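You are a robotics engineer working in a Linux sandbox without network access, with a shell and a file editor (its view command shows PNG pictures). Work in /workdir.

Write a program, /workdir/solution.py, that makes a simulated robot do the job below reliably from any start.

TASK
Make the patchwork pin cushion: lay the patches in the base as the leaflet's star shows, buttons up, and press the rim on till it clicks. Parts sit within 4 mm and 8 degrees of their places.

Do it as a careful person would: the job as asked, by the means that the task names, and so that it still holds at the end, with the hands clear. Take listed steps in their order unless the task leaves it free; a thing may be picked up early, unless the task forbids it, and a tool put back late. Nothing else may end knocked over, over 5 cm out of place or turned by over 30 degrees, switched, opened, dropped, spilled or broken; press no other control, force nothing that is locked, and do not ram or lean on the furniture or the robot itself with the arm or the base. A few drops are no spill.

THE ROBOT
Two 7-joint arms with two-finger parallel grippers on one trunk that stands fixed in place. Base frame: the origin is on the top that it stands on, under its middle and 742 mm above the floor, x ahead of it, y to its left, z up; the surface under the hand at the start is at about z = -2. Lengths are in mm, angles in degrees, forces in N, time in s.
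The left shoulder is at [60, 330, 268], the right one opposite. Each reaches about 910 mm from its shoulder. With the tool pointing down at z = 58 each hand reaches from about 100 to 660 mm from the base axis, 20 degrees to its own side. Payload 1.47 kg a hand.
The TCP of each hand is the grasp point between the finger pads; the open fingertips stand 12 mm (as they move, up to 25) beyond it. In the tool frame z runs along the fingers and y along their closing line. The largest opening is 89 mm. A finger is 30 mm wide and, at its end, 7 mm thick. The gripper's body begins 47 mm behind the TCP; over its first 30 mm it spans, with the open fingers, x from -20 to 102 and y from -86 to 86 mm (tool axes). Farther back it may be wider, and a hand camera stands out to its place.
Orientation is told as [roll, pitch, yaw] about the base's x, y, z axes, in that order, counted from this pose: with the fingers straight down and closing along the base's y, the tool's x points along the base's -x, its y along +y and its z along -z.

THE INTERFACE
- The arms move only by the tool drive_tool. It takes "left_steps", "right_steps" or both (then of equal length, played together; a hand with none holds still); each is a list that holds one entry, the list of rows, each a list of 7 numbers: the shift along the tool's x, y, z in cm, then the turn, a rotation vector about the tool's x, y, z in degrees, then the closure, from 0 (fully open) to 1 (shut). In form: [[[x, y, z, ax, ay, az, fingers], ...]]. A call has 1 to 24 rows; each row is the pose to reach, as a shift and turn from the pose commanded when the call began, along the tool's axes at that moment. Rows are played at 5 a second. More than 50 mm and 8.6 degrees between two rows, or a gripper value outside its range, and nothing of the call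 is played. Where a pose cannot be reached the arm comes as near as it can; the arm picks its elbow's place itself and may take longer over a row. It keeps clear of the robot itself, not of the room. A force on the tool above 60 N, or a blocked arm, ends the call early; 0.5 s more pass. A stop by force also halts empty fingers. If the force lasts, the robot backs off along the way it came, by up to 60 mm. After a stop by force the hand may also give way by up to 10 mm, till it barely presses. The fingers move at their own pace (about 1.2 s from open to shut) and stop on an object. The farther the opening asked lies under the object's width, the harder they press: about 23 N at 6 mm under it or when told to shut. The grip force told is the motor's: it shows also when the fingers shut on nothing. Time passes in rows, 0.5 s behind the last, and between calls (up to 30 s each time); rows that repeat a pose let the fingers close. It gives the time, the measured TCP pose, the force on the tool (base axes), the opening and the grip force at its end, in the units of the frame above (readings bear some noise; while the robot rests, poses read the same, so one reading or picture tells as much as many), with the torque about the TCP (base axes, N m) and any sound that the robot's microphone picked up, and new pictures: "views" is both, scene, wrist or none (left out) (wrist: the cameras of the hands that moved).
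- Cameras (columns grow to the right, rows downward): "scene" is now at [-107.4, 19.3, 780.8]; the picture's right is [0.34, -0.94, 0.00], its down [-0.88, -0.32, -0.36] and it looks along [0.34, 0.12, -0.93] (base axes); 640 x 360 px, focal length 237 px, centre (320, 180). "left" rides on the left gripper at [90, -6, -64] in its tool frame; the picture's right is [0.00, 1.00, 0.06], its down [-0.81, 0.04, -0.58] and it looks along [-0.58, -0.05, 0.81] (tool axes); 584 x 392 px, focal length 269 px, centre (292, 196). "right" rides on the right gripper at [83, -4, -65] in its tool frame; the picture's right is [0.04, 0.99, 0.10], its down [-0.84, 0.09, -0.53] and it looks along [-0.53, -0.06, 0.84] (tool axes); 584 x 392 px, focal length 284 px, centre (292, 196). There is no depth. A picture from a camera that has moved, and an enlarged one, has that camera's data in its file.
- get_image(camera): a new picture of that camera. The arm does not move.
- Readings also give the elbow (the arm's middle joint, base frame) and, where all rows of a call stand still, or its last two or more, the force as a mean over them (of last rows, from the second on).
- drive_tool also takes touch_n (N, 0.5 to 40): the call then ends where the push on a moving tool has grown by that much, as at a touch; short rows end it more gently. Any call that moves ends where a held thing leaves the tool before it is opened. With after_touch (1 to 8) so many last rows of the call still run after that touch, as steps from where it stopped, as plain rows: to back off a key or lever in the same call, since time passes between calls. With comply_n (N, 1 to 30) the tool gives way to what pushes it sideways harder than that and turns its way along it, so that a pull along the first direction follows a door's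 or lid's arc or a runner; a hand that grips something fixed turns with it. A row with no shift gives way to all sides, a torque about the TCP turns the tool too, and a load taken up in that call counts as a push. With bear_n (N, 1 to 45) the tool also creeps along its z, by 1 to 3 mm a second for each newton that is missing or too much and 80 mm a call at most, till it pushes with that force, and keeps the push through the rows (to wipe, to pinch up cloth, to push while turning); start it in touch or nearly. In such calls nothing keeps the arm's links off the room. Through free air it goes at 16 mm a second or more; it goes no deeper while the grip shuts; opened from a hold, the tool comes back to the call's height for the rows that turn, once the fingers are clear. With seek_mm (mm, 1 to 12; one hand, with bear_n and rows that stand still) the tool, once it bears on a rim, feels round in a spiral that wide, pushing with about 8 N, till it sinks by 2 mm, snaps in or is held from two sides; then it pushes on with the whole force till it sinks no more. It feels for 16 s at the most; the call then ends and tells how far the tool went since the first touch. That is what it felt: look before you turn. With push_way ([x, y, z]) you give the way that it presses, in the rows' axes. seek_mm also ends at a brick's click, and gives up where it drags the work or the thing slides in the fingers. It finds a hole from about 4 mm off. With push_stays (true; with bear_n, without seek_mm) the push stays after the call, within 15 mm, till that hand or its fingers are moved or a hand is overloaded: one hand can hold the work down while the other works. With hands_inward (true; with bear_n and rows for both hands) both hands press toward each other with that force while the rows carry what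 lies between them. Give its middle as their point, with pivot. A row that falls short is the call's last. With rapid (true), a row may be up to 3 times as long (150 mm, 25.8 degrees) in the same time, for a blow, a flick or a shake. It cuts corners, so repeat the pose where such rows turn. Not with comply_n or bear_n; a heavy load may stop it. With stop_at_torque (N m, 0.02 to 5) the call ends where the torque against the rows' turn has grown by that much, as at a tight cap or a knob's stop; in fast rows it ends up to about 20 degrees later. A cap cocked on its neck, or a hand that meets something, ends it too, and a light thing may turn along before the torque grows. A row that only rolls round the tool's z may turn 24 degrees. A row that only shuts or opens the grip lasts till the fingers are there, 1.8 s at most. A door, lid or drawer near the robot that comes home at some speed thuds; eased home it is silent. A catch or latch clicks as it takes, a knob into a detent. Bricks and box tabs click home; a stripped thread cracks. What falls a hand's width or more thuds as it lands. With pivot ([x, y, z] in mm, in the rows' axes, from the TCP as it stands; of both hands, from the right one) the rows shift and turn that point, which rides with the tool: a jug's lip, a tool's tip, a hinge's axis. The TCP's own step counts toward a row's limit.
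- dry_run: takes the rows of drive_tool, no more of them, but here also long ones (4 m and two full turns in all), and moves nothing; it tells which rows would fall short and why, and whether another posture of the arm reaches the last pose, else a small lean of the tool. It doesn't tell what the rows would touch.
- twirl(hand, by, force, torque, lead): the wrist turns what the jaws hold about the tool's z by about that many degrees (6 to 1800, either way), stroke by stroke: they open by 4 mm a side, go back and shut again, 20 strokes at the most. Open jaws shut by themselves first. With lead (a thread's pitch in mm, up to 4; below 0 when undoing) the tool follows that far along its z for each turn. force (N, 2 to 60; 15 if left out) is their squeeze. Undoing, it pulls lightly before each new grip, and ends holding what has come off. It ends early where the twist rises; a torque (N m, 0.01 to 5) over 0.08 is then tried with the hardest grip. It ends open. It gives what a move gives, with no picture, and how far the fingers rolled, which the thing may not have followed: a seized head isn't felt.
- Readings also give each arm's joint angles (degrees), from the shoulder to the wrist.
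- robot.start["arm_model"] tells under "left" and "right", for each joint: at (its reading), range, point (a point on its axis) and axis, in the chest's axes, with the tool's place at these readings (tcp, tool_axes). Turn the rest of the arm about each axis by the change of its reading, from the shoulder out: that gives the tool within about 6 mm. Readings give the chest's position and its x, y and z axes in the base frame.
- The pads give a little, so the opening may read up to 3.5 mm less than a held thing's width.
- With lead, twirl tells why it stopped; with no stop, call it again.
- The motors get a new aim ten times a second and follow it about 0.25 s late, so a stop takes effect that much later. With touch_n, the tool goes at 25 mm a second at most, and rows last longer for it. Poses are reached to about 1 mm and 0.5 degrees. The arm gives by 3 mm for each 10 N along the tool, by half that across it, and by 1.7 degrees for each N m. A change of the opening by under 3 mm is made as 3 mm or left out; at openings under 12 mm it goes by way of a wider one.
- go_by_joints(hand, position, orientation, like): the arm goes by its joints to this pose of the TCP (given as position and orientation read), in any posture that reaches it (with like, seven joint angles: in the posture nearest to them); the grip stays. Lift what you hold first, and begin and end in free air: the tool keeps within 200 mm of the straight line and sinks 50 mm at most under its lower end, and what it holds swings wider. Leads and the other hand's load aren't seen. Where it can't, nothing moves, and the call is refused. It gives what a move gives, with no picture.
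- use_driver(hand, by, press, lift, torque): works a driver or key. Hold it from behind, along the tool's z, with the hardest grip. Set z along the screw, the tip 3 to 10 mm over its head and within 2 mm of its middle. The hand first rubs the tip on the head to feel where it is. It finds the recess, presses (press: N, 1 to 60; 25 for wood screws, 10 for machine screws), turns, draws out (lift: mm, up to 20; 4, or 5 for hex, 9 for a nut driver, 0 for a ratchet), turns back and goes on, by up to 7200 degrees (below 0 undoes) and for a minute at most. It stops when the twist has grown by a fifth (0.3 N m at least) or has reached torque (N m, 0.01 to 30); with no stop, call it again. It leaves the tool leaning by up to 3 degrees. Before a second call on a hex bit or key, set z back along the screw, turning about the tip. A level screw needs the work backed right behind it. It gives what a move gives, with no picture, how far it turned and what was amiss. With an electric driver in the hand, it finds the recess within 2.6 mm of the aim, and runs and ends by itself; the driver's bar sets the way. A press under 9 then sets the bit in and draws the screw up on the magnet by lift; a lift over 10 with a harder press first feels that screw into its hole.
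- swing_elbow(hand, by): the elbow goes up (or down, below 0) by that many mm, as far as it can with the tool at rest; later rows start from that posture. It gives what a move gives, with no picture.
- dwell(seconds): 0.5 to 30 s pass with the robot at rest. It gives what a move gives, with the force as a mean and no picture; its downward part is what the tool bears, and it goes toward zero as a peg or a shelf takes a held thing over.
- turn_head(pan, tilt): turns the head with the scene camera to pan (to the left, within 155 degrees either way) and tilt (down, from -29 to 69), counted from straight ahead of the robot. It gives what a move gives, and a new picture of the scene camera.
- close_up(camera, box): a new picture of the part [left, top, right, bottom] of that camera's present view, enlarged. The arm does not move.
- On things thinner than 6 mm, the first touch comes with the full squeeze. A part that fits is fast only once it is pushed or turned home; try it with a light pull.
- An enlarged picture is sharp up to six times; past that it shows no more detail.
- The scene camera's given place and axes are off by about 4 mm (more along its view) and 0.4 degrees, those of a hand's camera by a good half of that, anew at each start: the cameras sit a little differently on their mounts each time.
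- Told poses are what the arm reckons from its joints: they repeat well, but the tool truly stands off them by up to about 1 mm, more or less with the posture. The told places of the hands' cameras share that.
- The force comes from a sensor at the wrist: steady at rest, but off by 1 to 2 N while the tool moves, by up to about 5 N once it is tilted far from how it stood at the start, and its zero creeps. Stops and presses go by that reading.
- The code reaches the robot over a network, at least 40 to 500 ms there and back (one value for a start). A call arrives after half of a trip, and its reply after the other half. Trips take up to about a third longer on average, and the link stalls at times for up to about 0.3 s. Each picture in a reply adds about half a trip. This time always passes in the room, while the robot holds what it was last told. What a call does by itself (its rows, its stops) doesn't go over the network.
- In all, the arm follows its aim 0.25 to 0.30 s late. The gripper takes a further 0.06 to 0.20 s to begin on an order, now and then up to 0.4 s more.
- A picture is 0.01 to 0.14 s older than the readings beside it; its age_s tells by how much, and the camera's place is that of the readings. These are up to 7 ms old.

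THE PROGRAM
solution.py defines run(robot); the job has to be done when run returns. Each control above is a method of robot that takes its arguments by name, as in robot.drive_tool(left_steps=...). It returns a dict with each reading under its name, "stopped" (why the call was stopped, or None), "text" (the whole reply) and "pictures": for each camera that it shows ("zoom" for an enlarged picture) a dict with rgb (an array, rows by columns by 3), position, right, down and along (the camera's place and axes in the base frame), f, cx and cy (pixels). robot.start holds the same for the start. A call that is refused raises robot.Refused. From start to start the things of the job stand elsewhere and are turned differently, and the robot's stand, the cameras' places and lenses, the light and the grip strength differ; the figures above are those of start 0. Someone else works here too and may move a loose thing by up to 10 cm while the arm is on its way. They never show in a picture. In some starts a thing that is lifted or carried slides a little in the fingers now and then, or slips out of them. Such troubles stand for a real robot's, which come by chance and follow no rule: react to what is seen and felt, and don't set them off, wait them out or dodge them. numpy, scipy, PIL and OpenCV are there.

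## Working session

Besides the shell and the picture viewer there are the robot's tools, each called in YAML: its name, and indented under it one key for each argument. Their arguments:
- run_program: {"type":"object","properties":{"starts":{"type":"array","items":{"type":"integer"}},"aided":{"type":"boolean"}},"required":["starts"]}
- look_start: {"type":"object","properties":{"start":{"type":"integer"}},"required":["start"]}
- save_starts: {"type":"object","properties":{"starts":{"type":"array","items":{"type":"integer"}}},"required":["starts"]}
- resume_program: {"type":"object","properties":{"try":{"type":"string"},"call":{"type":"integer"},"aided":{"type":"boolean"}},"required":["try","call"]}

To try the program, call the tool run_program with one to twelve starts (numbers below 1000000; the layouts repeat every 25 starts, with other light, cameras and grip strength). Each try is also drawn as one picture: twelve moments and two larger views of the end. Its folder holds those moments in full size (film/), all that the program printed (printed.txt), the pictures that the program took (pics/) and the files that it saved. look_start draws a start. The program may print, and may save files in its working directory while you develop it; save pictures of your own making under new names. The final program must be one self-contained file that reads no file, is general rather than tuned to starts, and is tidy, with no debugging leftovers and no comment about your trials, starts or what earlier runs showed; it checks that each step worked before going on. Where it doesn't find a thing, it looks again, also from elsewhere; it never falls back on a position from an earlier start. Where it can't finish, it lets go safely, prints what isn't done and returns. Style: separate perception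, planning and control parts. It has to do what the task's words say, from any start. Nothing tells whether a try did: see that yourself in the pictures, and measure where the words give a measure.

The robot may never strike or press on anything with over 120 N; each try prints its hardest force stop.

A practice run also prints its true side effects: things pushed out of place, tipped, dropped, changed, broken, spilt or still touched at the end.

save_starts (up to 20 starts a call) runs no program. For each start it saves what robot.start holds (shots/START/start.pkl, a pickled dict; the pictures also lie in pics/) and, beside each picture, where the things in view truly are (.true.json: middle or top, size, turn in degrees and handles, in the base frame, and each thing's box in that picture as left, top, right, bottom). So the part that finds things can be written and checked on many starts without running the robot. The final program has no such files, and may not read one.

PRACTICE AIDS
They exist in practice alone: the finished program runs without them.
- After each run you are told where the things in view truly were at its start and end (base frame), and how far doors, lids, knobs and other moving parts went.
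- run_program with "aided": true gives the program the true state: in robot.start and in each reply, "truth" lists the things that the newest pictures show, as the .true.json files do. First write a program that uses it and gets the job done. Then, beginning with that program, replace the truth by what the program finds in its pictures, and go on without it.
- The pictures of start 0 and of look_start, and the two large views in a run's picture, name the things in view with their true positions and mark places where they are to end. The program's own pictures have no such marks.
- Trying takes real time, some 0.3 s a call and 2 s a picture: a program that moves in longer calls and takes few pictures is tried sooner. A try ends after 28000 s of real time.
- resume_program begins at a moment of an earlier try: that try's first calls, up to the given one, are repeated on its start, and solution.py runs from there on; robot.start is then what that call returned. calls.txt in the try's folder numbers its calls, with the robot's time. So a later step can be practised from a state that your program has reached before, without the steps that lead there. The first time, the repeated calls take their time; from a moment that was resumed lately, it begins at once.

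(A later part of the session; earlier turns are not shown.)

```bash
cd /workdir && ls && wc -l src/* && cat src/60_job.py && cat src/70_run.py && cat dev/ex9.py && cat dev/build.sh
```

```text
dev
pics
runs
shots
solution.py
src
start0
   14 src/00_head.py
  118 src/10_geom.py
   90 src/12_solid.py
  177 src/15_parts.py
   42 src/17_robot.py
   62 src/20_view.py
  135 src/22_fit.py
  180 src/24_find.py
  141 src/30_scene.py
   93 src/40_kin.py
  168 src/42_room.py
  185 src/44_plan.py
  183 src/50_arm.py
  346 src/60_job.py
  189 src/70_run.py
 2123 total


@dataclass(eq=False)
class Load:
    """A part in a hand; hold is the tool's pose in the part's frame."""
    arm: Arm
    part: Part
    hold: Pose

    @property
    def pose(self):
        return self.arm.pose @ self.hold.inverse()

    @property
    def points(self):
        return load_points(self.part.shape, self.hold)


def surroundings(pose, radius):
    return pose.out(np.concatenate([at_height(circle(radius), z) for z in (0.0, BUTTON_TOP)]))


class Worker:
    """The robot's skills: getting about, looking, picking up, putting down and pressing."""

    def __init__(self, robot):
        self.link, self.scene, self.load = Link(robot), Scene(), None
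        self.arms = {hand: Arm(self.link, hand) for hand in HANDS}
        self.planner = Planner({hand: arm.kinematics for hand, arm in self.arms.items()}, self.scene)
        self.busy = set(HANDS)
        self.random = np.random.default_rng(0)

    @property
    def joints(self):
        return {hand: arm.joints for hand, arm in self.arms.items()}

    def go(self, arm, posture, pose):
        points = self.load.points if self.load and self.load.arm is arm else np.zeros((0, 3))
        postures = self.planner.route(arm.hand, self.joints, posture, points)
        if postures is None:
            raise Setback(f"the {arm.hand} arm has no free way")
        arm.follow(postures, pose)

    def park(self, hands=HANDS):
        """Till the leaflet is found the shoulders stay as they are: they swing below its top."""
        for arm in (self.arms[hand] for hand in hands if hand in self.busy):
            posture = parked(arm.joints, arm.joints[0] if self.scene.leaflet is None else 25.0)
            self.go(arm, posture, arm.kinematics.tool(posture))
            if self.scene.leaflet is not None:
                self.busy.discard(arm.hand)

    def visit(self, visits):
        """Makes the first of the visits that proves possible, and gives it."""
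        trouble = Setback("the place is out of reach")
        for visit in visits[:5]:
            try:
                self.park([hand for hand in HANDS if hand != visit.hand])
                self.busy.add(visit.hand)
                self.go(self.arms[visit.hand], visit.posture, visit.pose)
                return visit
            except Setback as setback:
                TRACE('visit failed', setback, visit.posture)
                trouble = setback
                self.planner.shunned.append((visit.hand, visit.posture))
                self.check_load()
        raise trouble

    def get_ready(self):
        for arm in self.arms.values():
            arm.calibrate(arm.lens)
            arm.asked = WIDEST if arm.camera_error is None else AJAR
            arm.move(arm.aim.raised(max(0.0, 345.0 - arm.aim.p[2])), step=25.0)
            for _ in range(3):
                if arm.camera_error is None:
                    arm.move(arm.aim.spun(25.0))
                    arm.calibrate(arm.look())
            if arm.camera_error is None:
                arm.camera_error = np.zeros(3)
            arm.set_opening(AJAR)

    def survey(self):
        """Looks over the whole table with the head's camera, the arms out of its way."""
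        scene = self.scene
        self.park(sorted(HANDS, key=lambda hand: -abs(self.arms[hand].pose.p[1])))
        view = View.of(self.link.call("turn_head", pan=0.0, tilt=62.0)["pictures"]["scene"])
        view = view.behind(arm.bulk() for arm in self.arms.values())
        rough = find_leaflet(view, scene.table).pose
        zoom = self.link.close_up("scene", view, rough.out(1.15 * SHAPES["leaflet"].edges))
        scene.leaflet = fit_edges(zoom, SHAPES["leaflet"], rough, (7, 7, 6, 0, 0, 2)).pose
        view = view.behind(scene.fixtures())
        frames = find_parts(view, ("base", "rim"), scene.table + BOARD, scene.spots.reshape(-1, 3))
        areas = [surroundings(frame.pose, 170.0) for frame in frames[:3]]
        areas += [at_height(list(itertools.product(xs, ys)), 10.0)
                  for xs in ((-130, 290), (190, 630), (530, 1040)) for ys in ((-620, 60), (-60, 620))]
        for area in areas:
            scene.take_in(self.link.close_up("scene", view, area))
        TRACE('survey', rough, scene.leaflet, scene.missing())

    def look_out(self):
        """Looks with a hand's camera where missing parts are likeliest."""
        spot = self.scene.next_spot()
        visits = self.planner.looks(self.joints, spot, self.random.uniform(260.0, 320.0),
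                                    self.random.uniform(0.0, 30.0))
        if visits:
            arm = self.arms[self.visit(visits).hand]
            view = arm.look(surroundings(Pose.flat(spot, 0.0), 170.0))
            self.scene.take_in(self.obstructed(view, arm))
        TRACE('look_out', spot, len(visits), self.scene.missing())

    def obstructed(self, view, arm):
        others = [other.bulk() for other in self.arms.values() if other is not arm]
        return view.behind(self.scene.fixtures() + others)

    def search(self, kinds, looks):
        """Looks about till all parts of these kinds are known, or the looks are used up."""
        for count in range(looks):
            if not set(kinds) & set(self.scene.missing()):
                return
            if self.scene.first("base") is None or count % 4 == 3:
                self.survey()
            else:
                self.look_out()

    def inspect(self, arm, part):
        """Measures a part from close by and gives the view; if it is not there, it counts as lost."""
        area = surroundings(part.pose, part.shape.radius + (25.0 if part.score == CERTAIN else 38.0))
        view = self.obstructed(arm.look(area), arm)
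        fit = self.scene.measure_loose(view, part, area)
        TRACE('inspect', part.kind, part.pose, fit)
        if fit.score < 0.45:
            self.scene.refute(part)
            raise Setback(f"{part.name} is not where it was seen")
        part.pose, part.score = part.shape.alike(fit.pose, part.pose), CERTAIN
        return view

    def close_in(self, arm, part, grip, view):
        """Brings the fingers round a part; they feel for a patch's top to be sure of its height."""
        for _ in range(2):
            at = part.pose @ grip.tool
            slant = 1.0 / -at.R[2, 2]
            arm.move(at.backed(18.0 * slant))
            if part.kind not in STAR:
                if not arm.feel(at) or arm.pose.p[2] < at.p[2] + 2.5:
                    return
                break
            touched = arm.feel(at.backed(-(BOARD + 4.0) * slant))
            rise = arm.pose.p[2] + TIP_GAP - at.p[2]
            TRACE('pick touch', touched, rise, 180-grip.tool.tilt)
            if not touched or rise > BOARD + 2.0:
                break
            if abs(rise) < 2.5:
                return arm.move(at.raised(max(rise, 0.0)))
            arm.move(at.backed(18.0 * slant))
            part.pose = fit_on_level(view, part.shape, part.pose, part.pose.p[2] + rise).pose
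        arm.move(grip.approach(part.pose))
        raise Setback(f"the fingers did not come down on {part.name} as they should")

    def grasp(self, part, transfers):
        """Takes hold of a part by one of the transfers, and gives that transfer."""
        visit = self.visit([transfer.pick for transfer in transfers])
        transfer = next(transfer for transfer in transfers if transfer.pick is visit)
        arm, grip = self.arms[visit.hand], transfer.grip
        arm.set_opening(AJAR if part.kind in STAR else BAR_WIDTH + 12.0)
        view = self.inspect(arm, part)
        above = grip.approach(part.pose)
        shift, swing = above.gap(visit.pose)
        if shift > 22.0 or swing > 14.0:
            raise Setback(f"{part.name} lies otherwise than planned for")
        self.close_in(arm, part, grip, view)
        arm.set_opening(PINCH if part.shape is TRIANGLE else GRIP)
        hold = part.pose.inverse() @ arm.pose
        across = hold.R[:, 1]  # the fingers draw the part to their middle
        self.load = Load(arm, part, hold.moved(across * (across @ (grip.tool.p - hold.p))))
        TRACE('gripped', arm.opening, arm.reading('grip_force'), self.load.pose)
        return transfer

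    def pick(self, part, transfers):
        """Picks a part up by one of the transfers, and gives that transfer's targets."""
        transfer = self.grasp(part, transfers)
        self.scene.take(part)
        self.load.arm.lift(PATCH_TOP)
        self.load.arm.move(transfer.grip.approach(part.pose))
        return transfer.targets

    def nudge(self, part, goal):
        """Slides a laid patch to a pose by its button; one that rides high counts as loose."""
        self.grasp(part, self.planner.transfers(self.joints, part, [goal], True))
        if self.load.pose.p[2] < goal.p[2] + 3.5:
            self.slide(part.shape.alike(goal, part.pose))
        else:
            part.place = None
        self.release()

    def check_load(self):
        """Squeezes the load to feel whether it is still there; if not, it counts as lost."""
        if self.load is None:
            return
        load, asked = self.load, self.load.arm.asked
        load.arm.set_opening(GRIP)
        load.arm.play([load.arm.aim] * 3)
        if load.arm.opening > GRIP + 2.0:
            return load.arm.set_opening(asked)
        self.load = None
        load.arm.set_opening(AJAR)
        load.part.pose = load.pose
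        self.scene.lose(load.part)
        raise Setback(f"{load.part.name} slipped out of the fingers")

    def measure_load(self):
        """Finds how the held patch sits in the fingers now."""
        load, tool, shape = self.load, self.load.arm.pose, self.load.part.shape
        view = load.arm.look(surroundings(load.pose, shape.radius + 8.0))
        level = turn(2, tool.yaw)
        plain = fit_edges(view, shape, load.pose, (5, 1.5, 0, 0, 0, 8), level)
        fit = fit_tilt(view, shape, plain, (6, 1, 6, 2, 14, 4), level)
        TRACE('load', fit, load.pose.inverse() @ fit.pose)
        if fit.score < 0.3 or colour_share(view, load.part.kind, fit.pose) < 0.3:
            raise Setback(f"{load.part.name} is not seen clearly in the fingers")
        load.hold = fit.pose.inverse() @ tool

    def measure_base(self, arm, leeway):
        """Finds the base anew with a hand's camera, and gives the view."""
        scene, base = self.scene, self.scene.first("base")
        view = arm.look(base.pose.out((1.05 + leeway / RIM_HALF) * base.shape.edges))
        held = [Part(self.load.part.kind, self.load.pose)] if self.load else []
        clear = view.behind(solid for part in scene.laid() + held for solid in part.bulk())
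        fit = fit_edges(clear, base.shape, base.pose, (leeway, leeway, 0.6 * leeway, 0, 0, 0.2 * leeway))
        TRACE('base', fit, base.pose.inverse() @ fit.pose)
        if fit.score < 0.36:
            scene.lose(base)
            raise Setback("the base is not where it was seen")
        scene.move_base(fit.pose)
        return view

    def overlook(self):
        """Brings a hand's camera over the base, and gives that arm."""
        base = self.scene.first("base")
        if base is None:
            raise Setback("the base is nowhere to be seen")
        return self.arms[self.visit(self.planner.looks(self.joints, base.pose.p + WALL_TOP * UP, 250.0)).hand]

    def look_at_base(self):
        return self.measure_base(self.overlook(), 25.0)

    def deliver(self, targets):
        """Carries the load till it hovers over one of the targets, and gives that one's index."""
        load = self.load
        visit = self.visit(self.planner.deliveries(load.arm.hand, self.joints, load.part.shape,
                                                   load.hold, targets))
        return visit.index

    def lower(self, target, height, below=3.0):
        """Lowers the load onto a target from some height; gives how far above it it touched."""
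        arm, hold = self.load.arm, self.load.hold
        arm.move((target @ hold).raised(height))
        arm.feel((target @ hold).raised(-below), step=1.5)
        TRACE('lower', target.inverse() @ self.load.pose, arm.reading('wrist_force'))
        return self.load.pose.p[2] - target.p[2]

    def slide(self, target):
        """Slides the load, which is down, level to a target."""
        arm = self.load.arm
        goal = target @ self.load.hold
        arm.move(Pose(at_height(goal.p, arm.aim.p[2] + 0.5), goal.R), step=2.0)
        TRACE('slid', target.inverse() @ self.load.pose, arm.reading('wrist_force'))

    def release(self):
        load, self.load = self.load, None
        load.part.pose = load.pose
        load.arm.set_opening(load.arm.opening + 9.0 if load.part.kind == "rim" else AJAR)
        load.arm.move(load.arm.aim.raised(LIFT))

    def put_aside(self, targets):
        """Puts the load down on the board or the table."""
        target = targets[self.deliver(targets)]
        if not -BOARD - 4.0 < self.lower(target, 28.0, BOARD + 5.0) < 8.0:
            self.load.arm.move(self.load.arm.aim.raised(LIFT))
            raise Setback("a spot that looked bare is not")
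        self.release()

    def spread(self):
        """Puts the fingertips into the star's middle and edges the red triangles out."""
        base = self.scene.base
        tools = [base @ Pose.tool((BASE_FLOOR + 7.5 + FINGER_TIP) * UP, yaw) for yaw in SIDES]
        visit = self.visit(self.planner.descents(self.joints, tools))
        arm = self.arms[visit.hand]
        arm.set_opening(RAKE)
        self.measure_base(arm, 6.0)
        tool = self.scene.base @ base.inverse() @ tools[visit.index]
        arm.move(tool.raised(24.0))
        if arm.feel(tool, step=2.2):
            raise Setback("something lies in the middle of the star")
        reach = MIDDLE_GAP - np.array([FINGER_HALF, arm.opening / 2 + FINGER_THICKNESS, 0.0])
        arm.move(tool)
        for way in direction(np.array([0.0, 180.0, 90.0, 270.0])):
            arm.move(tool, tool.moved(tool.R @ (reach * way)), step=3.5)
            TRACE('spread', tool.into(arm.pose.p), arm.reading('wrist_force'))
        arm.move(tool, step=5.0)
        arm.move(tool.raised(LIFT))
        for part in self.scene.all("red"):
            part.pose = self.scene.base @ part.place.home

    def shove(self, side, overhang):
        """Pushes the rim in from one of the base's sides till it meets the wall."""
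        visit = self.visit(self.planner.shoves(self.joints, side, overhang))
        arm, start = self.arms[visit.hand], visit.pose.raised(-LIFT)
        arm.set_opening(AJAR)
        arm.move(start.raised(RIM_TOP + 14.0))
        if arm.feel(start, step=3.0) and arm.pose.p[2] > start.p[2] + 6.0:
            raise Setback("the fingers did not come down beside the rim")
        arm.feel(arm.aim.moved(-(RUN_UP + overhang + 4.0) * self.scene.base.R @ direction(side)))
        TRACE('shove', side, overhang, self.scene.base.into(arm.pose.p), arm.reading('wrist_force'))
        arm.move(start.raised(2.0), visit.pose)

    def drive_both(self, rises, **options):
        """Takes both hands together through these heights over where they are."""
        for arm in self.arms.values():
            options.update(arm.rows([arm.aim.raised(rise) for rise in rises]))
        self.link.call("drive_tool", **options)
        for arm in self.arms.values():
            arm.aim = arm.pose

    def press(self):
        """Presses the rim down evenly with both hands; tells whether it clicked."""
        pair = next(iter(self.planner.presses(self.joints)), None)
        if pair is None:
            raise Setback("the hands cannot both reach the rim")
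        first, second = sorted(pair, key=lambda visit: visit.hand not in self.busy)
        self.planner.shunned += [(visit.hand, visit.posture) for visit in pair]
        self.visit([first])
        self.busy.add(second.hand)
        self.go(self.arms[second.hand], second.posture, second.pose)
        for visit in pair:
            arm, tool = self.arms[visit.hand], visit.pose.raised(-LIFT)
            arm.set_opening(SHUT)
            arm.move(tool.raised(18.0))
            if not arm.feel(tool.raised(-6.0)) or arm.pose.p[2] > tool.p[2] + 6.0:
                raise Setback("the rim is not felt where it should lie")
            TRACE('press touch', arm.hand, self.scene.base.into(tool.p), arm.pose.p[2] - tool.p[2])
        self.link.clicked = False
        for force in (15.0, 26.0, 40.0):
            if not self.link.clicked:
                self.drive_both(np.zeros(12), bear_n=force)
                TRACE('press', force, *[arm.reading('wrist_force') for arm in self.arms.values()], self.link.clicked)
        self.drive_both(np.linspace(6.0, LIFT + 20.0, 12))
        return self.link.clicked


class Job:
    """The leaflet's steps, each checked and tried again if need be."""

    def __init__(self, robot):
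        self.worker = Worker(robot)
        self.scene, self.planner = self.worker.scene, self.worker.planner
        self.middle_is_open = self.finished = False
        self.star_is_checked = True
        self.nudged = []

    def fetch(self, part):
        """Brings a part over a free place; gives that place and how the part is turned there.

        A patch that cannot be taken in a way fit for that is first moved to a handier spot.
        """
        worker, base, free = self.worker, self.scene.base, self.scene.free_places(part.kind)
        homes = [base @ place.home for place in free]
        transfers = self.planner.transfers(worker.joints, part, homes, True)
        if not transfers and part.kind in STAR:
            spots = [pose for pose in self.scene.resting_poses(part) if self.planner.handy(pose.p)]
            transfers = self.planner.transfers(worker.joints, part, spots, False)
            if not transfers:
                self.scene.refute(part)
            worker.put_aside(worker.pick(part, transfers))
            transfers = self.planner.transfers(worker.joints, part, homes, True)
        targets = worker.pick(part, transfers)
        index = worker.deliver(targets)
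        return free[index * len(free) // len(targets)], base.inverse() @ targets[index]

    def insert_patch(self, place, home):
        """Lowers the hovering patch into its place; where it catches, it is tried a little aside."""
        worker, scene, load = self.worker, self.scene, self.worker.load
        worker.measure_load()
        worker.measure_base(load.arm, 6.0)
        for aside in at_height([(0.0, 0.0), *circle(1.5, 6)[[0, 3, 1, 4, 2, 5]]], 0.0):
            entry = home.moved(place.entry + aside)
            over = (scene.base @ entry @ load.hold).raised(PATCH_TOP + 6.0)
            load.arm.move(over.raised(max(load.arm.aim.p[2] - over.p[2], 0.0)), over)
            worker.measure_load()
            worker.measure_base(load.arm, 2.0)
            if worker.lower(scene.base @ entry, PATCH_TOP + 4.0) < 3.5:
                if place.snug.any():
                    worker.slide(scene.base @ home.moved(place.snug))
                return
            load.arm.move(load.arm.aim.raised(5.0))
        self.middle_is_open = self.star_is_checked = False
        raise Setback(f"{load.part.name} does not go into its place")

    def set_rim_down(self, home):
        """Sets the hovering rim on the wall a little aside, so that one corner dips over its edge."""
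        worker, scene, load = self.worker, self.scene, self.worker.load
        worker.measure_base(load.arm, 7.0)
        aside = RIM_ASIDE * self.planner.handy_corner(worker.joints)
        target = scene.base @ Pose(at_height(aside, WALL_TOP), home.R)
        load.arm.move((target @ load.hold).raised(40.0))
        if worker.lower(target, 20.0) > 7.0:
            self.star_is_checked = False
            raise Setback("the rim does not come down on the wall")

    def lay(self, kind):
        worker, scene = self.worker, self.scene
        worker.search([kind], 2 if scene.loose(kind) else 4)
        if not scene.loose(kind):
            raise Setback(f"{name(kind)} is nowhere to be seen")
        part = min(scene.loose(kind), key=lambda part: apart(part.pose.p, scene.base.p))
        place, home = self.fetch(part)
        arm = worker.load.arm
        if kind in STAR:
            self.insert_patch(place, home)
        else:
            self.set_rim_down(home)
        worker.release()
        part.place = place
        if kind in STAR:
            self.check([part], worker.measure_base(arm, 3.0))

    def lies_well(self, part, view):
        """Measures a laid patch; gives None if it is not seen."""
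        fit = self.scene.measure_laid(view, part)
        if fit.score < 0.3:
            return None
        part.pose = fit.pose
        distance, angle = part.pose.gap(self.scene.due_pose(part))
        return distance < 5.0 and angle < 8.0

    def check(self, parts, view):
        """Sees that laid patches lie in their places; what does not is put right."""
        worker, scene = self.worker, self.scene
        doubted = [part for part in parts if not self.lies_well(part, view)]
        if doubted:
            view = worker.look_at_base()
        for part, verdict in [(part, self.lies_well(part, view)) for part in doubted]:
            if verdict is None:
                scene.lose(part)
                raise Setback(f"{part.name} is not seen in its place")
            if not verdict and part not in self.nudged:
                self.nudged.append(part)
                worker.nudge(part, scene.due_pose(part))

    def seat_rim(self):
        """Shoves the rim from where it hangs over till it drops round the wall."""
        worker, scene, rim = self.worker, self.scene, self.scene.first("rim")
        for _ in range(7):
            worker.inspect(worker.overlook(), rim)
            lie = scene.base.inverse() @ rim.pose
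            TRACE('rim lies', lie)
            if lie.tilt < 1.9 and lie.p[2] < RIM_SEAT + 6.0:
                return scene.move_base(Pose.flat(at_height(rim.pose.p, scene.base.p[2]), rim.pose.yaw))
            side = max(SIDES, key=lambda side: direction(side) @ (lie.p + 150.0 * lie.R[:, 2]))
            if abs(direction(side) @ lie.p) > 14.0:
                break
            worker.shove(side, max(direction(side) @ lie.p, 2.0))
        rim.place = None
        raise Setback("the rim does not go over the wall")

    def step(self):
        """Does the next thing that is left to do."""
        worker, scene = self.worker, self.scene
        kind = next((kind for kind in PLACES if scene.free_places(kind)), None)
        if scene.base is None or scene.first("base") is None:
            worker.search(KIT, 4)
            worker.look_at_base()
        elif not self.star_is_checked:
            self.check([part for part in scene.laid() if part.kind in STAR], worker.look_at_base())
            self.star_is_checked = True
        elif kind == "yellow" and not self.middle_is_open:
            self.star_is_checked = False
            worker.spread()
            self.middle_is_open = self.star_is_checked = True
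        elif kind is not None:
            self.lay(kind)
            self.star_is_checked = kind == "rim" or any(map(scene.free_places, STAR))
        else:
            self.seat_rim()
            self.finished = worker.press()
            if not self.finished:
                raise Setback("the rim does not click")

    def clear_hands(self):
        """Lifts the hands clear and puts down what they hold."""
        worker = self.worker
        worker.check_load()
        for arm in worker.arms.values():
            lacking = self.scene.table + 115.0 - arm.aim.p[2]
            if lacking > 5.0:
                arm.lift(lacking)
        if worker.load:
            worker.put_aside(self.scene.resting_poses(worker.load.part))

    def work(self):
        """Goes on till the job is done or too much has gone wrong."""
        self.worker.get_ready()
        in_a_row = in_all = 0
        while not self.finished and in_a_row < 10 and in_all < 45:
            try:
                if in_a_row:
                    self.clear_hands()
                self.step()
                in_a_row = 0
                self.planner.shunned.clear()
            except Setback as setback:
                print(f"Setback: {setback}")
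                in_a_row, in_all = in_a_row + 1, in_all + 1
                if isinstance(setback, Shortfall):
                    self.planner.shunned.append((setback.hand, setback.posture))

    def withdraw(self):
        for _ in range(3):
            try:
                self.clear_hands()
                TRACE('final', self.finished and self.worker.overlook().look() and 0)
                return self.worker.park()
            except Setback as setback:
                print(f"Setback: {setback}")

    def report(self):
        if self.finished:
            return "The pin cushion is made."
        left = [f"{len(self.scene.free_places(kind))} x {kind}" for kind in PLACES if self.scene.free_places(kind)]
        return f"Not done: the rim has not clicked; parts not laid: {', '.join(left) or 'none'}."


def run(robot):
    job = Job(robot)
    job.work()
    job.withdraw()
    print(job.report())

# resume at the rim step
def run(robot):
    start=dict(robot.start); start['pictures']={h:robot.get_image(camera=h)['pictures'][h] for h in HANDS}
    class R2:
        def __getattr__(s,n): return start if n=='start' else getattr(robot,n)
    job=Job(R2()); w=job.worker; sc=w.scene
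    w.get_ready(); w.survey(); w.look_at_base(); b=sc.base
    sc.parts=[p for p in sc.parts if p.kind not in STAR]+[Part(k,b@p.home,CERTAIN,p) for k in STAR for p in STAR[k]]
    w.get_ready=lambda:0; job.star_is_checked=False
    job.work(); job.withdraw(); print(job.report())
#!/bin/bash
# build.sh dev : traced build ; build.sh final : clean build
cd /workdir; cat src/[0-9]*.py dev/trace.py > dev/sol.py
if [ "$1" = dev ]; then shift; cat dev/sol.py dev/logger.py "$@" dev/tail.py > solution.py; fi
if [ "$1" = final ]; then cat src/[0-9]*.py | grep -v '^ *TRACE(' > solution.py; fi
```

```bash
cd /workdir && dev/build.sh dev dev/ex9.py && cat dev/rim.sh && cat src/50_arm.py
```

```text
for d in runs/$1*; do echo "== $d"; sed -n '/inspect rim/,$p' $d/trace.txt | grep -E "lower|rim lies|shove|press|PRINT|STOP" | head -${2:-30} | sed -E 's/ [0-9]+s / /; s/lower <[^ ]* [^ ]* ([^ ]*) [^>]*>/low \1/; s/ +/ /g' | cut -c1-90 | tr '\n' '|'; echo; done


# ---------------------------------------------------------------------------------------------
# Control
# ---------------------------------------------------------------------------------------------

AJAR = 23.0  # the opening with which the fingers pass over a button
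GRIP = 7.0   # asked for, it squeezes any of the parts firmly
PINCH = 12.0  # holds a soft triangle's button without curling the patch
SHUT = 0.0
RAKE = 16.0  # the opening at which the two fingertips span a square


class Setback(Exception):
    """A step did not work; it may be tried again."""


class Refusal(Setback):
    """The robot turned a call down, and nothing moved."""


class Shortfall(Setback):
    """An arm could not reach a pose from the posture that it is in."""

    def __init__(self, arm):
        super().__init__(f"the {arm.hand} arm fell short")
        self.hand, self.posture = arm.hand, arm.joints


class Link:
    """The robot, its latest readings, and whether it has heard a click."""

    def __init__(self, robot):
        self.robot, self.readings, self.clicked = robot, dict(robot.start), False

    def call(self, control, **arguments):
        try:
            reply = getattr(self.robot, control)(**arguments)
        except self.robot.Refused as refusal:
            raise Refusal(f"{control} was refused: {refusal}") from refusal
        self.readings.update(reply)
        self.clicked |= any(word in str(reply.get("heard")) for word in ("click", "snap"))
        return reply

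    def close_up(self, camera, view, points):
        """An enlarged picture of some points; `view` is the camera's whole present view."""
        zoom = View.of(self.call("close_up", camera=camera, box=view.box(points))["pictures"]["zoom"])
        return replace(zoom, blockers=view.blockers)


class Arm:
    """One arm with its gripper and camera."""

    def __init__(self, link, hand):
        self.link, self.hand = link, hand
        start = link.readings
        self.kinematics = Kinematics(start["arm_model"][hand], start["chest position"])
        self.aim, self.asked = self.pose, self.opening
        self.lens = View.of(start["pictures"][hand])
        self.mount = self.pose.inverse() @ self.lens.camera
        self.camera_error = None

    def reading(self, name):
        return np.array(self.link.readings[f"{self.hand}_{name}"], float)

    @property
    def pose(self):
        axes = Rotation.from_euler("xyz", self.reading("orientation"), degrees=True).as_matrix()
        return Pose(self.reading("position"), axes @ TOOL_DOWN)

    @property
    def joints(self):
        return self.reading("joint angles")

    @property
    def opening(self):
        return float(self.reading("opening"))

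    def bulk(self, count=None):
        return Balls(self.kinematics.spheres(self.joints)[0, :count], self.kinematics.radii[:count] + 4.0)

    def calibrate(self, view):
        """Finds the camera's true place from where it shows the fingers."""
        tool = self.pose
        fit = fit_edges(view, finger_shape(self.opening), tool, (9, 7, 9, 0, 0, 0), tool.R)
        if fit.score > 0.6:
            self.camera_error = tool.into(fit.pose.p)

    def look(self, points=None):
        """A picture from the hand's camera, enlarged on some points if any are given."""
        tool = self.pose
        if points is None:
            view = View.of(self.link.call("get_image", camera=self.hand)["pictures"][self.hand])
        else:
            view = self.link.close_up(self.hand, replace(self.lens, camera=tool @ self.mount), points)
        if self.camera_error is None:
            return view
        view = replace(view, camera=view.camera.moved(-tool.R @ self.camera_error))
        return view.behind([self.bulk(11), *finger_bulk(tool, self.opening)])

    def rows(self, poses):
        """The argument of drive_tool that takes this arm through poses, one to a row."""
        closure = float(np.clip(1.0 - self.asked / WIDEST, 0.0, 1.0))
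        steps = [self.aim.inverse() @ pose for pose in poses]
        rows = [[*(step.p / 10).tolist(), *to_rotvec(step.R).tolist(), closure] for step in steps]
        return {f"{self.hand}_steps": [rows]}

    def play(self, poses, **options):
        """Drives through poses; gives the reason if the arm was stopped."""
        for batch in (poses[first:first + 24] for first in range(0, len(poses), 24)):
            reply = self.link.call("drive_tool", **self.rows(batch), **options)
            self.arrive(batch[-1], reply["stopped"])
            if reply["stopped"]:
                return reply["stopped"]
            if "out of reach" in reply["text"]:
                raise Shortfall(self)
        return None

    def arrive(self, aim, stopped):
        """Rows count from the commanded pose, so that is kept as long as the arm follows it."""
        shift, swing = aim.gap(self.pose)
        self.aim = self.pose if stopped or shift > 2.0 or swing > 1.0 else aim

    def line(self, poses, step):
        rows = []
        for a, b in zip((self.aim, *poses), poses):
            shift, swing = a.gap(b)
            count = int(max(shift / step, swing / min(5.0, 0.4 * step))) + 1
            rows += [a.towards(b, (i + 1) / count) for i in range(count)]
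        return rows

    def move(self, *poses, step=14.0):
        """Straight moves through free air."""
        stopped = self.play(self.line(poses, step) + [poses[-1]])
        if stopped:
            raise Setback(stopped)

    def feel(self, pose, step=1.8):
        """Goes slowly towards a pose; tells whether something was touched on the way."""
        stopped = self.play(self.line((pose,), step), touch_n=3.0)
        if stopped and "left the tool" in stopped:
            raise Setback(stopped)
        return bool(stopped)

    def lift(self, height):
        """Goes straight up or, where the arm cannot, back along the tool."""
        try:
            self.move(self.aim.raised(height))
        except Shortfall:
            self.move(self.aim.backed(height / max(-self.aim.R[2, 2], 0.55)))

    def set_opening(self, opening):
        if opening != self.asked:
            self.asked = opening
            self.play([self.aim])

    def swing(self, posture, pose):
        angles = Rotation.from_matrix(pose.R @ TOOL_DOWN).as_euler("xyz", degrees=True)
        stopped = self.link.call("go_by_joints", hand=self.hand, position=pose.p.tolist(),
                                 orientation=angles.tolist(), like=posture.tolist())["stopped"]
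        self.arrive(pose, stopped)
        if stopped:
            raise Setback(stopped)

    def hop(self, posture, pose):
        """Goes by the joints to a posture at a pose; a way that is refused is gone bit by bit."""
        share = 1.0
        for _ in range(16):
            stop = self.joints + share * (posture - self.joints)
            try:
                if share == 1.0:
                    return self.swing(posture, pose)
                self.swing(stop, self.kinematics.tool(stop))
                share = 1.0
            except Refusal:
                share *= 0.75
        raise Refusal(f"the {self.hand} arm finds no way")

    def follow(self, postures, goal):
        """Goes through postures, the last of which is at the pose `goal`."""
        for posture in postures[:-1]:
            self.hop(posture, self.kinematics.tool(posture))
        self.hop(postures[-1], goal)
```

resume_program:
  try: "028_start19"
  call: 336
  aided: true

```text
start 19: the program ran to its end; ended at 788 s after 74 calls; force stops 0; side effects: none; picture: runs/033_start19/film.png
truly, at the start (base frame, mm): square patch middle [429.0, 34.0, 20.0], turned -70.0 degrees; square patch middle [191.0, 145.0, 20.0], turned -80.0 degrees; square patch middle [409.0, 117.0, 20.0], turned -71.0 degrees; square patch middle [288.0, 169.0, 20.0], turned -79.0 degrees; three-cornered patch middle [205.0, 72.0, 16.0], turned -72.0 degrees; three-cornered patch middle [296.0, -307.0, 16.0], turned -74.0 degrees; three-cornered patch middle [383.0, 200.0, 16.0], turned -79.0 degrees; three-cornered patch middle [302.0, 96.0, 16.0], turned -71.0 degrees; three-cornered patch middle [233.0, -18.0, 16.0], turned 100.0 degrees; three-cornered patch middle [337.0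, 8.0, 16.0], turned 102.0 degrees; three-cornered patch middle [458.0, -52.0, 16.0], turned 108.0 degrees; cushion rim middle [535.0, -413.0, 17.0], turned 82.0 degrees; pin cushion leaflet middle [617.0, 14.0, 132.0], turned -73.0 degrees; brown project board middle [369.0, -140.0, 3.0], turned -76.0 degrees; weighted cushion base middle [326.0, -151.0, 18.0], turned -76.0 degrees
truly, at the end (base frame, mm): square patch middle [326.0, -151.0, 30.0], turned -76.0 degrees; square patch middle [291.0, -212.0, 30.0], turned -76.0 degrees; square patch middle [362.0, -93.0, 30.0], turned -76.0 degrees; square patch middle [267.0, -117.0, 30.0], turned 14.0 degrees; square patch middle [384.0, -188.0, 30.0], turned -76.0 degrees; three-cornered patch middle [309.0, -112.0, 26.0], turned 14.0 degrees; three-cornered patch middle [343.0, -193.0, 26.0], turned -166.0 degrees; three-cornered patch middle [287.0, -169.0, 26.0], turned 104.0 degrees; three-cornered patch middle [368.0, -135.0, 26.0], turned -76.0 degrees; three-cornered patch middle [381.0, -146.0, 26.0], turned 103.0 degrees; three-cornered patch middle [332.0, -207.0, 26.0], turned 14.0 degrees; three-cornered patch middle [320.0, -97.0, 26.0], turned -165.0 degrees; three-cornered patch middle [271.0, -158.0, 26.0], turned -76.0 degrees; cushion rim middle [326.0, -152.0, 27.0], turned 14.0 degrees
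The pin cushion is made.
```

```bash
cd /workdir && bash dev/rim.sh 033
```

```text
== runs/033_start19
#36 low 1.3 [ 0.7 0.1 -0.2]|#40 rim lies <7.5 5.5 22.7 y-0.1 t5.5>|#45 shove 0.0 7.5 [104.6 -0. 39.7] [1.3 0.4 0.1]|#48 rim lies <0.4 5.8 17.1 y0.0 t4.3>|#52 shove 90.0 5.8 [ 0. 105.8 39.7] [0.5 0.1 0.2]|#55 rim lies <0.9 -1.2 12.0 y0.2 t0.7>|#62 press touch left [-83. 83. 55.2] -0.5|#65 press touch right [ 83. -83. 55.2] 0.4|#66 press 15.0 [-2.8 5. 14.2] [-3.8 -2.2 14.2] False|#67 press 26.0 [-5.3 11.1 27. ] [-8.4 -2.2 25.5] True|#74 PRINT The pin cushion is made.|
```

View /workdir/runs/033_start19/film.png

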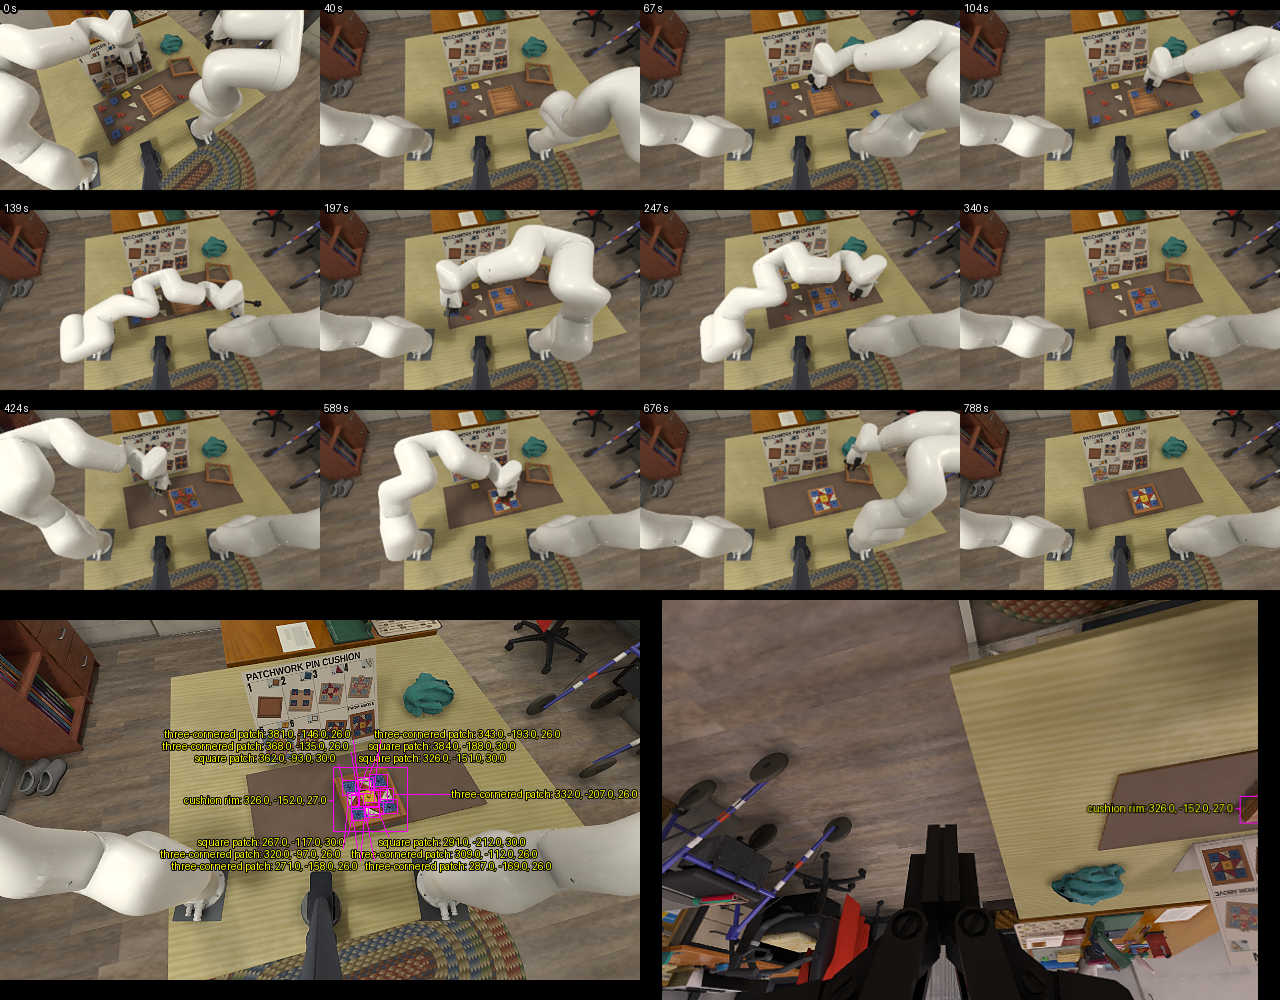

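resume_program:
  try: "028_start14"
  call: 293
  aided: true

```text
start 14: the program ran to its end; ended at 682 s after 74 calls; force stops 0; side effects: none; picture: runs/034_start14/film.png
truly, at the start (base frame, mm): square patch middle [347.0, -117.0, 16.0], turned 28.0 degrees; square patch middle [675.0, -431.0, 16.0], turned 100.0 degrees; square patch middle [457.0, -404.0, 16.0], turned 109.0 degrees; square patch middle [519.0, 260.0, 10.0], turned 141.0 degrees; square patch middle [578.0, -456.0, 16.0], turned 101.0 degrees; three-cornered patch middle [660.0, -358.0, 12.0], turned 108.0 degrees; three-cornered patch middle [566.0, 20.0, 12.0], turned 106.0 degrees; three-cornered patch middle [484.0, -487.0, 12.0], turned 101.0 degrees; three-cornered patch middle [564.0, -383.0, 12.0], turned 109.0 degrees; three-cornered patch middle [631.0, -268.0, 12.0], turned -80.0 degrees; three-cornered patch middle [631.0, 222.0, 4.0], turned 140.0 degrees; three-cornered patch middle [528.0, -295.0, 12.0], turned -78.0 degrees; three-cornered patch middle [407.0, -236.0, 12.0], turned -72.0 degrees; cushion rim middle [353.0, 80.0, 13.0], turned 129.0 degrees; weighted cushion base middle [538.0, -136.0, 14.0], turned 104.0 degrees; brown project board middle [494.0, -147.0, -1.0], turned 104.0 degrees
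truly, at the end (base frame, mm): square patch middle [539.0, -136.0, 26.0], turned 14.0 degrees; square patch middle [574.0, -77.0, 26.0], turned 104.0 degrees; square patch middle [503.0, -195.0, 26.0], turned 104.0 degrees; square patch middle [479.0, -101.0, 26.0], turned 104.0 degrees; square patch middle [598.0, -171.0, 26.0], turned 104.0 degrees; three-cornered patch middle [577.0, -119.0, 22.0], turned -75.0 degrees; three-cornered patch middle [520.0, -95.0, 22.0], turned 15.0 degrees; three-cornered patch middle [556.0, -177.0, 22.0], turned -165.0 degrees; three-cornered patch middle [498.0, -154.0, 22.0], turned 105.0 degrees; three-cornered patch middle [544.0, -190.0, 22.0], turned 14.0 degrees; three-cornered patch middle [591.0, -131.0, 22.0], turned 104.0 degrees; three-cornered patch middle [484.0, -142.0, 22.0], turned -77.0 degrees; three-cornered patch middle [532.0, -83.0, 22.0], turned -166.0 degrees; cushion rim middle [538.0, -136.0, 23.0], turned 104.0 degrees
The pin cushion is made.
```

resume_program:
  try: "028_start16"
  call: 318
  aided: true

```text
start 16: the program ran to its end; ended at 717 s after 72 calls; force stops 0; side effects: none; picture: runs/035_start16/film.png
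truly, at the start (base frame, mm): square patch middle [420.0, -110.0, 17.0], turned 91.0 degrees; square patch middle [611.0, -291.0, 17.0], turned 81.0 degrees; square patch middle [413.0, -195.0, 17.0], turned 90.0 degrees; square patch middle [879.0, 373.0, 9.0], turned -18.0 degrees; square patch middle [512.0, -283.0, 17.0], turned 82.0 degrees; three-cornered patch middle [621.0, -217.0, 13.0], turned 89.0 degrees; three-cornered patch middle [716.0, 194.0, 5.0], turned -95.0 degrees; three-cornered patch middle [412.0, -282.0, 13.0], turned 82.0 degrees; three-cornered patch middle [521.0, -209.0, 13.0], turned 90.0 degrees; three-cornered patch middle [622.0, -122.0, 13.0], turned -99.0 degrees; three-cornered patch middle [765.0, 329.0, 5.0], turned -134.0 degrees; three-cornered patch middle [516.0, -114.0, 13.0], turned -97.0 degrees; three-cornered patch middle [420.0, -19.0, 13.0], turned -91.0 degrees; cushion rim middle [467.0, 316.0, 14.0], turned -99.0 degrees; pin cushion leaflet middle [237.0, -12.0, 129.0], turned 90.0 degrees; brown project board middle [532.0, 36.0, 0.0], turned 85.0 degrees
truly, at the end (base frame, mm): square patch middle [577.0, 32.0, 27.0], turned 85.0 degrees; square patch middle [532.0, 86.0, 27.0], turned 85.0 degrees; square patch middle [524.0, -12.0, 27.0], turned 86.0 degrees; square patch middle [629.0, 78.0, 27.0], turned -94.0 degrees; square patch middle [622.0, -20.0, 27.0], turned 86.0 degrees; three-cornered patch middle [572.0, 76.0, 23.0], turned -5.0 degrees; three-cornered patch middle [620.0, 34.0, 23.0], turned -95.0 degrees; three-cornered patch middle [581.0, -11.0, 23.0], turned 175.0 degrees; three-cornered patch middle [532.0, 29.0, 23.0], turned 85.0 degrees; three-cornered patch middle [630.0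, 21.0, 23.0], turned 86.0 degrees; three-cornered patch middle [587.0, 85.0, 23.0], turned 175.0 degrees; three-cornered patch middle [523.0, 44.0, 23.0], turned -93.0 degrees; three-cornered patch middle [565.0, -21.0, 23.0], turned -4.0 degrees; cushion rim middle [577.0, 33.0, 24.0], turned -5.0 degrees
The pin cushion is made.
```

resume_program:
  try: "028_start22"
  call: 346
  aided: true

```text
start 22: the program ran to its end; ended at 651 s after 89 calls; force stops 0; side effects: none; picture: runs/036_start22/film.png
truly, at the start (base frame, mm): square patch middle [435.0, 235.0, 20.0], turned -83.0 degrees; square patch middle [228.0, 397.0, 20.0], turned -93.0 degrees; square patch middle [434.0, 320.0, 20.0], turned -84.0 degrees; square patch middle [205.0, -322.0, 14.0], turned -30.0 degrees; square patch middle [328.0, 398.0, 20.0], turned -92.0 degrees; three-cornered patch middle [225.0, 322.0, 16.0], turned -85.0 degrees; three-cornered patch middle [228.0, -68.0, 16.0], turned -87.0 degrees; three-cornered patch middle [428.0, 406.0, 16.0], turned -92.0 degrees; three-cornered patch middle [325.0, 324.0, 16.0], turned -84.0 degrees; three-cornered patch middle [233.0, 228.0, 16.0], turned 87.0 degrees; three-cornered patch middle [141.0, -244.0, 8.0], turned -98.0 degrees; three-cornered patch middle [339.0, 230.0, 16.0], turned 89.0 degrees; three-cornered patch middle [444.0, 144.0, 16.0], turned 95.0 degrees; cushion rim middle [432.0, -243.0, 17.0], turned 120.0 degrees; brown project board middle [338.0, 78.0, 3.0], turned -89.0 degrees; pin cushion leaflet middle [625.0, 148.0, 132.0], turned -92.0 degrees
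truly, at the end (base frame, mm): square patch middle [294.0, 78.0, 30.0], turned -89.0 degrees; square patch middle [243.0, 126.0, 30.0], turned 1.0 degrees; square patch middle [342.0, 30.0, 30.0], turned -90.0 degrees; square patch middle [244.0, 28.0, 30.0], turned -89.0 degrees; square patch middle [340.0, 127.0, 30.0], turned -89.0 degrees; three-cornered patch middle [250.0, 70.0, 26.0], turned 91.0 degrees; three-cornered patch middle [337.0, 86.0, 26.0], turned -89.0 degrees; three-cornered patch middle [300.0, 35.0, 26.0], turned -179.0 degrees; three-cornered patch middle [286.0, 121.0, 26.0], turned 1.0 degrees; three-cornered patch middle [298.0, 133.0, 26.0], turned -178.0 degrees; three-cornered patch middle [238.0, 83.0, 26.0], turned -87.0 degrees; three-cornered patch middle [346.0, 71.0, 26.0], turned 91.0 degrees; three-cornered patch middle [286.0, 24.0, 26.0], turned 1.0 degrees; cushion rim middle [432.0, -243.0, 16.0], turned 120.0 degrees
Setback: a red patch is not where it was seen
Setback: a blue patch is not where it was seen
Setback: a blue patch is not where it was seen
Setback: a blue patch is not where it was seen
Setback: a red patch is not where it was seen
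Setback: the fingers did not come down on a red patch as they should
Setback: a cream patch is not where it was seen
Setback: a cream patch is not where it was seen
Setback: a cream patch is not where it was seen
Setback: a blue patch is not where it was seen
Not done: the rim has not clicked; parts not laid: 4 x blue, 2 x red, 3 x cream, 1 x rim.
```

resume_program:
  try: "028_start7"
  call: 294
  aided: true

```text
start 7: the program ran to its end; ended at 717 s after 75 calls; force stops 0; side effects: none; picture: runs/037_start7/film.png
truly, at the start (base frame, mm): square patch middle [407.0, -120.0, 19.0], turned 90.0 degrees; square patch middle [595.0, -305.0, 19.0], turned 80.0 degrees; square patch middle [399.0, -205.0, 19.0], turned 89.0 degrees; square patch middle [887.0, 228.0, 11.0], turned -53.0 degrees; square patch middle [495.0, -295.0, 19.0], turned 81.0 degrees; three-cornered patch middle [606.0, -231.0, 15.0], turned 88.0 degrees; three-cornered patch middle [648.0, 157.0, 15.0], turned 86.0 degrees; three-cornered patch middle [396.0, -292.0, 15.0], turned 81.0 degrees; three-cornered patch middle [507.0, -221.0, 15.0], turned 89.0 degrees; three-cornered patch middle [680.0, -121.0, 7.0], turned 126.0 degrees; three-cornered patch middle [770.0, 274.0, 7.0], turned -74.0 degrees; three-cornered patch middle [504.0, -126.0, 15.0], turned -98.0 degrees; three-cornered patch middle [410.0, -30.0, 15.0], turned -92.0 degrees; cushion rim middle [478.0, 371.0, 15.0], turned -93.0 degrees; pin cushion leaflet middle [240.0, -73.0, 131.0], turned 85.0 degrees; brown project board middle [522.0, 24.0, 2.0], turned 84.0 degrees
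truly, at the end (base frame, mm): square patch middle [568.0, 20.0, 29.0], turned 84.0 degrees; square patch middle [524.0, 73.0, 29.0], turned 84.0 degrees; square patch middle [612.0, -34.0, 29.0], turned 84.0 degrees; square patch middle [620.0, 63.0, 29.0], turned 174.0 degrees; square patch middle [514.0, -24.0, 29.0], turned 84.0 degrees; three-cornered patch middle [611.0, 21.0, 25.0], turned -95.0 degrees; three-cornered patch middle [565.0, 63.0, 25.0], turned -5.0 degrees; three-cornered patch middle [571.0, -24.0, 25.0], turned 175.0 degrees; three-cornered patch middle [524.0, 16.0, 25.0], turned 85.0 degrees; three-cornered patch middle [621.0, 8.0, 25.0], turned 86.0 degrees; three-cornered patch middle [579.0, 73.0, 25.0], turned 174.0 degrees; three-cornered patch middle [514.0, 32.0, 25.0], turned -96.0 degrees; three-cornered patch middle [555.0, -33.0, 25.0], turned -6.0 degrees; cushion rim middle [568.0, 19.0, 26.0], turned -6.0 degrees
Setback: the rim lies otherwise than planned for
The pin cushion is made.
```

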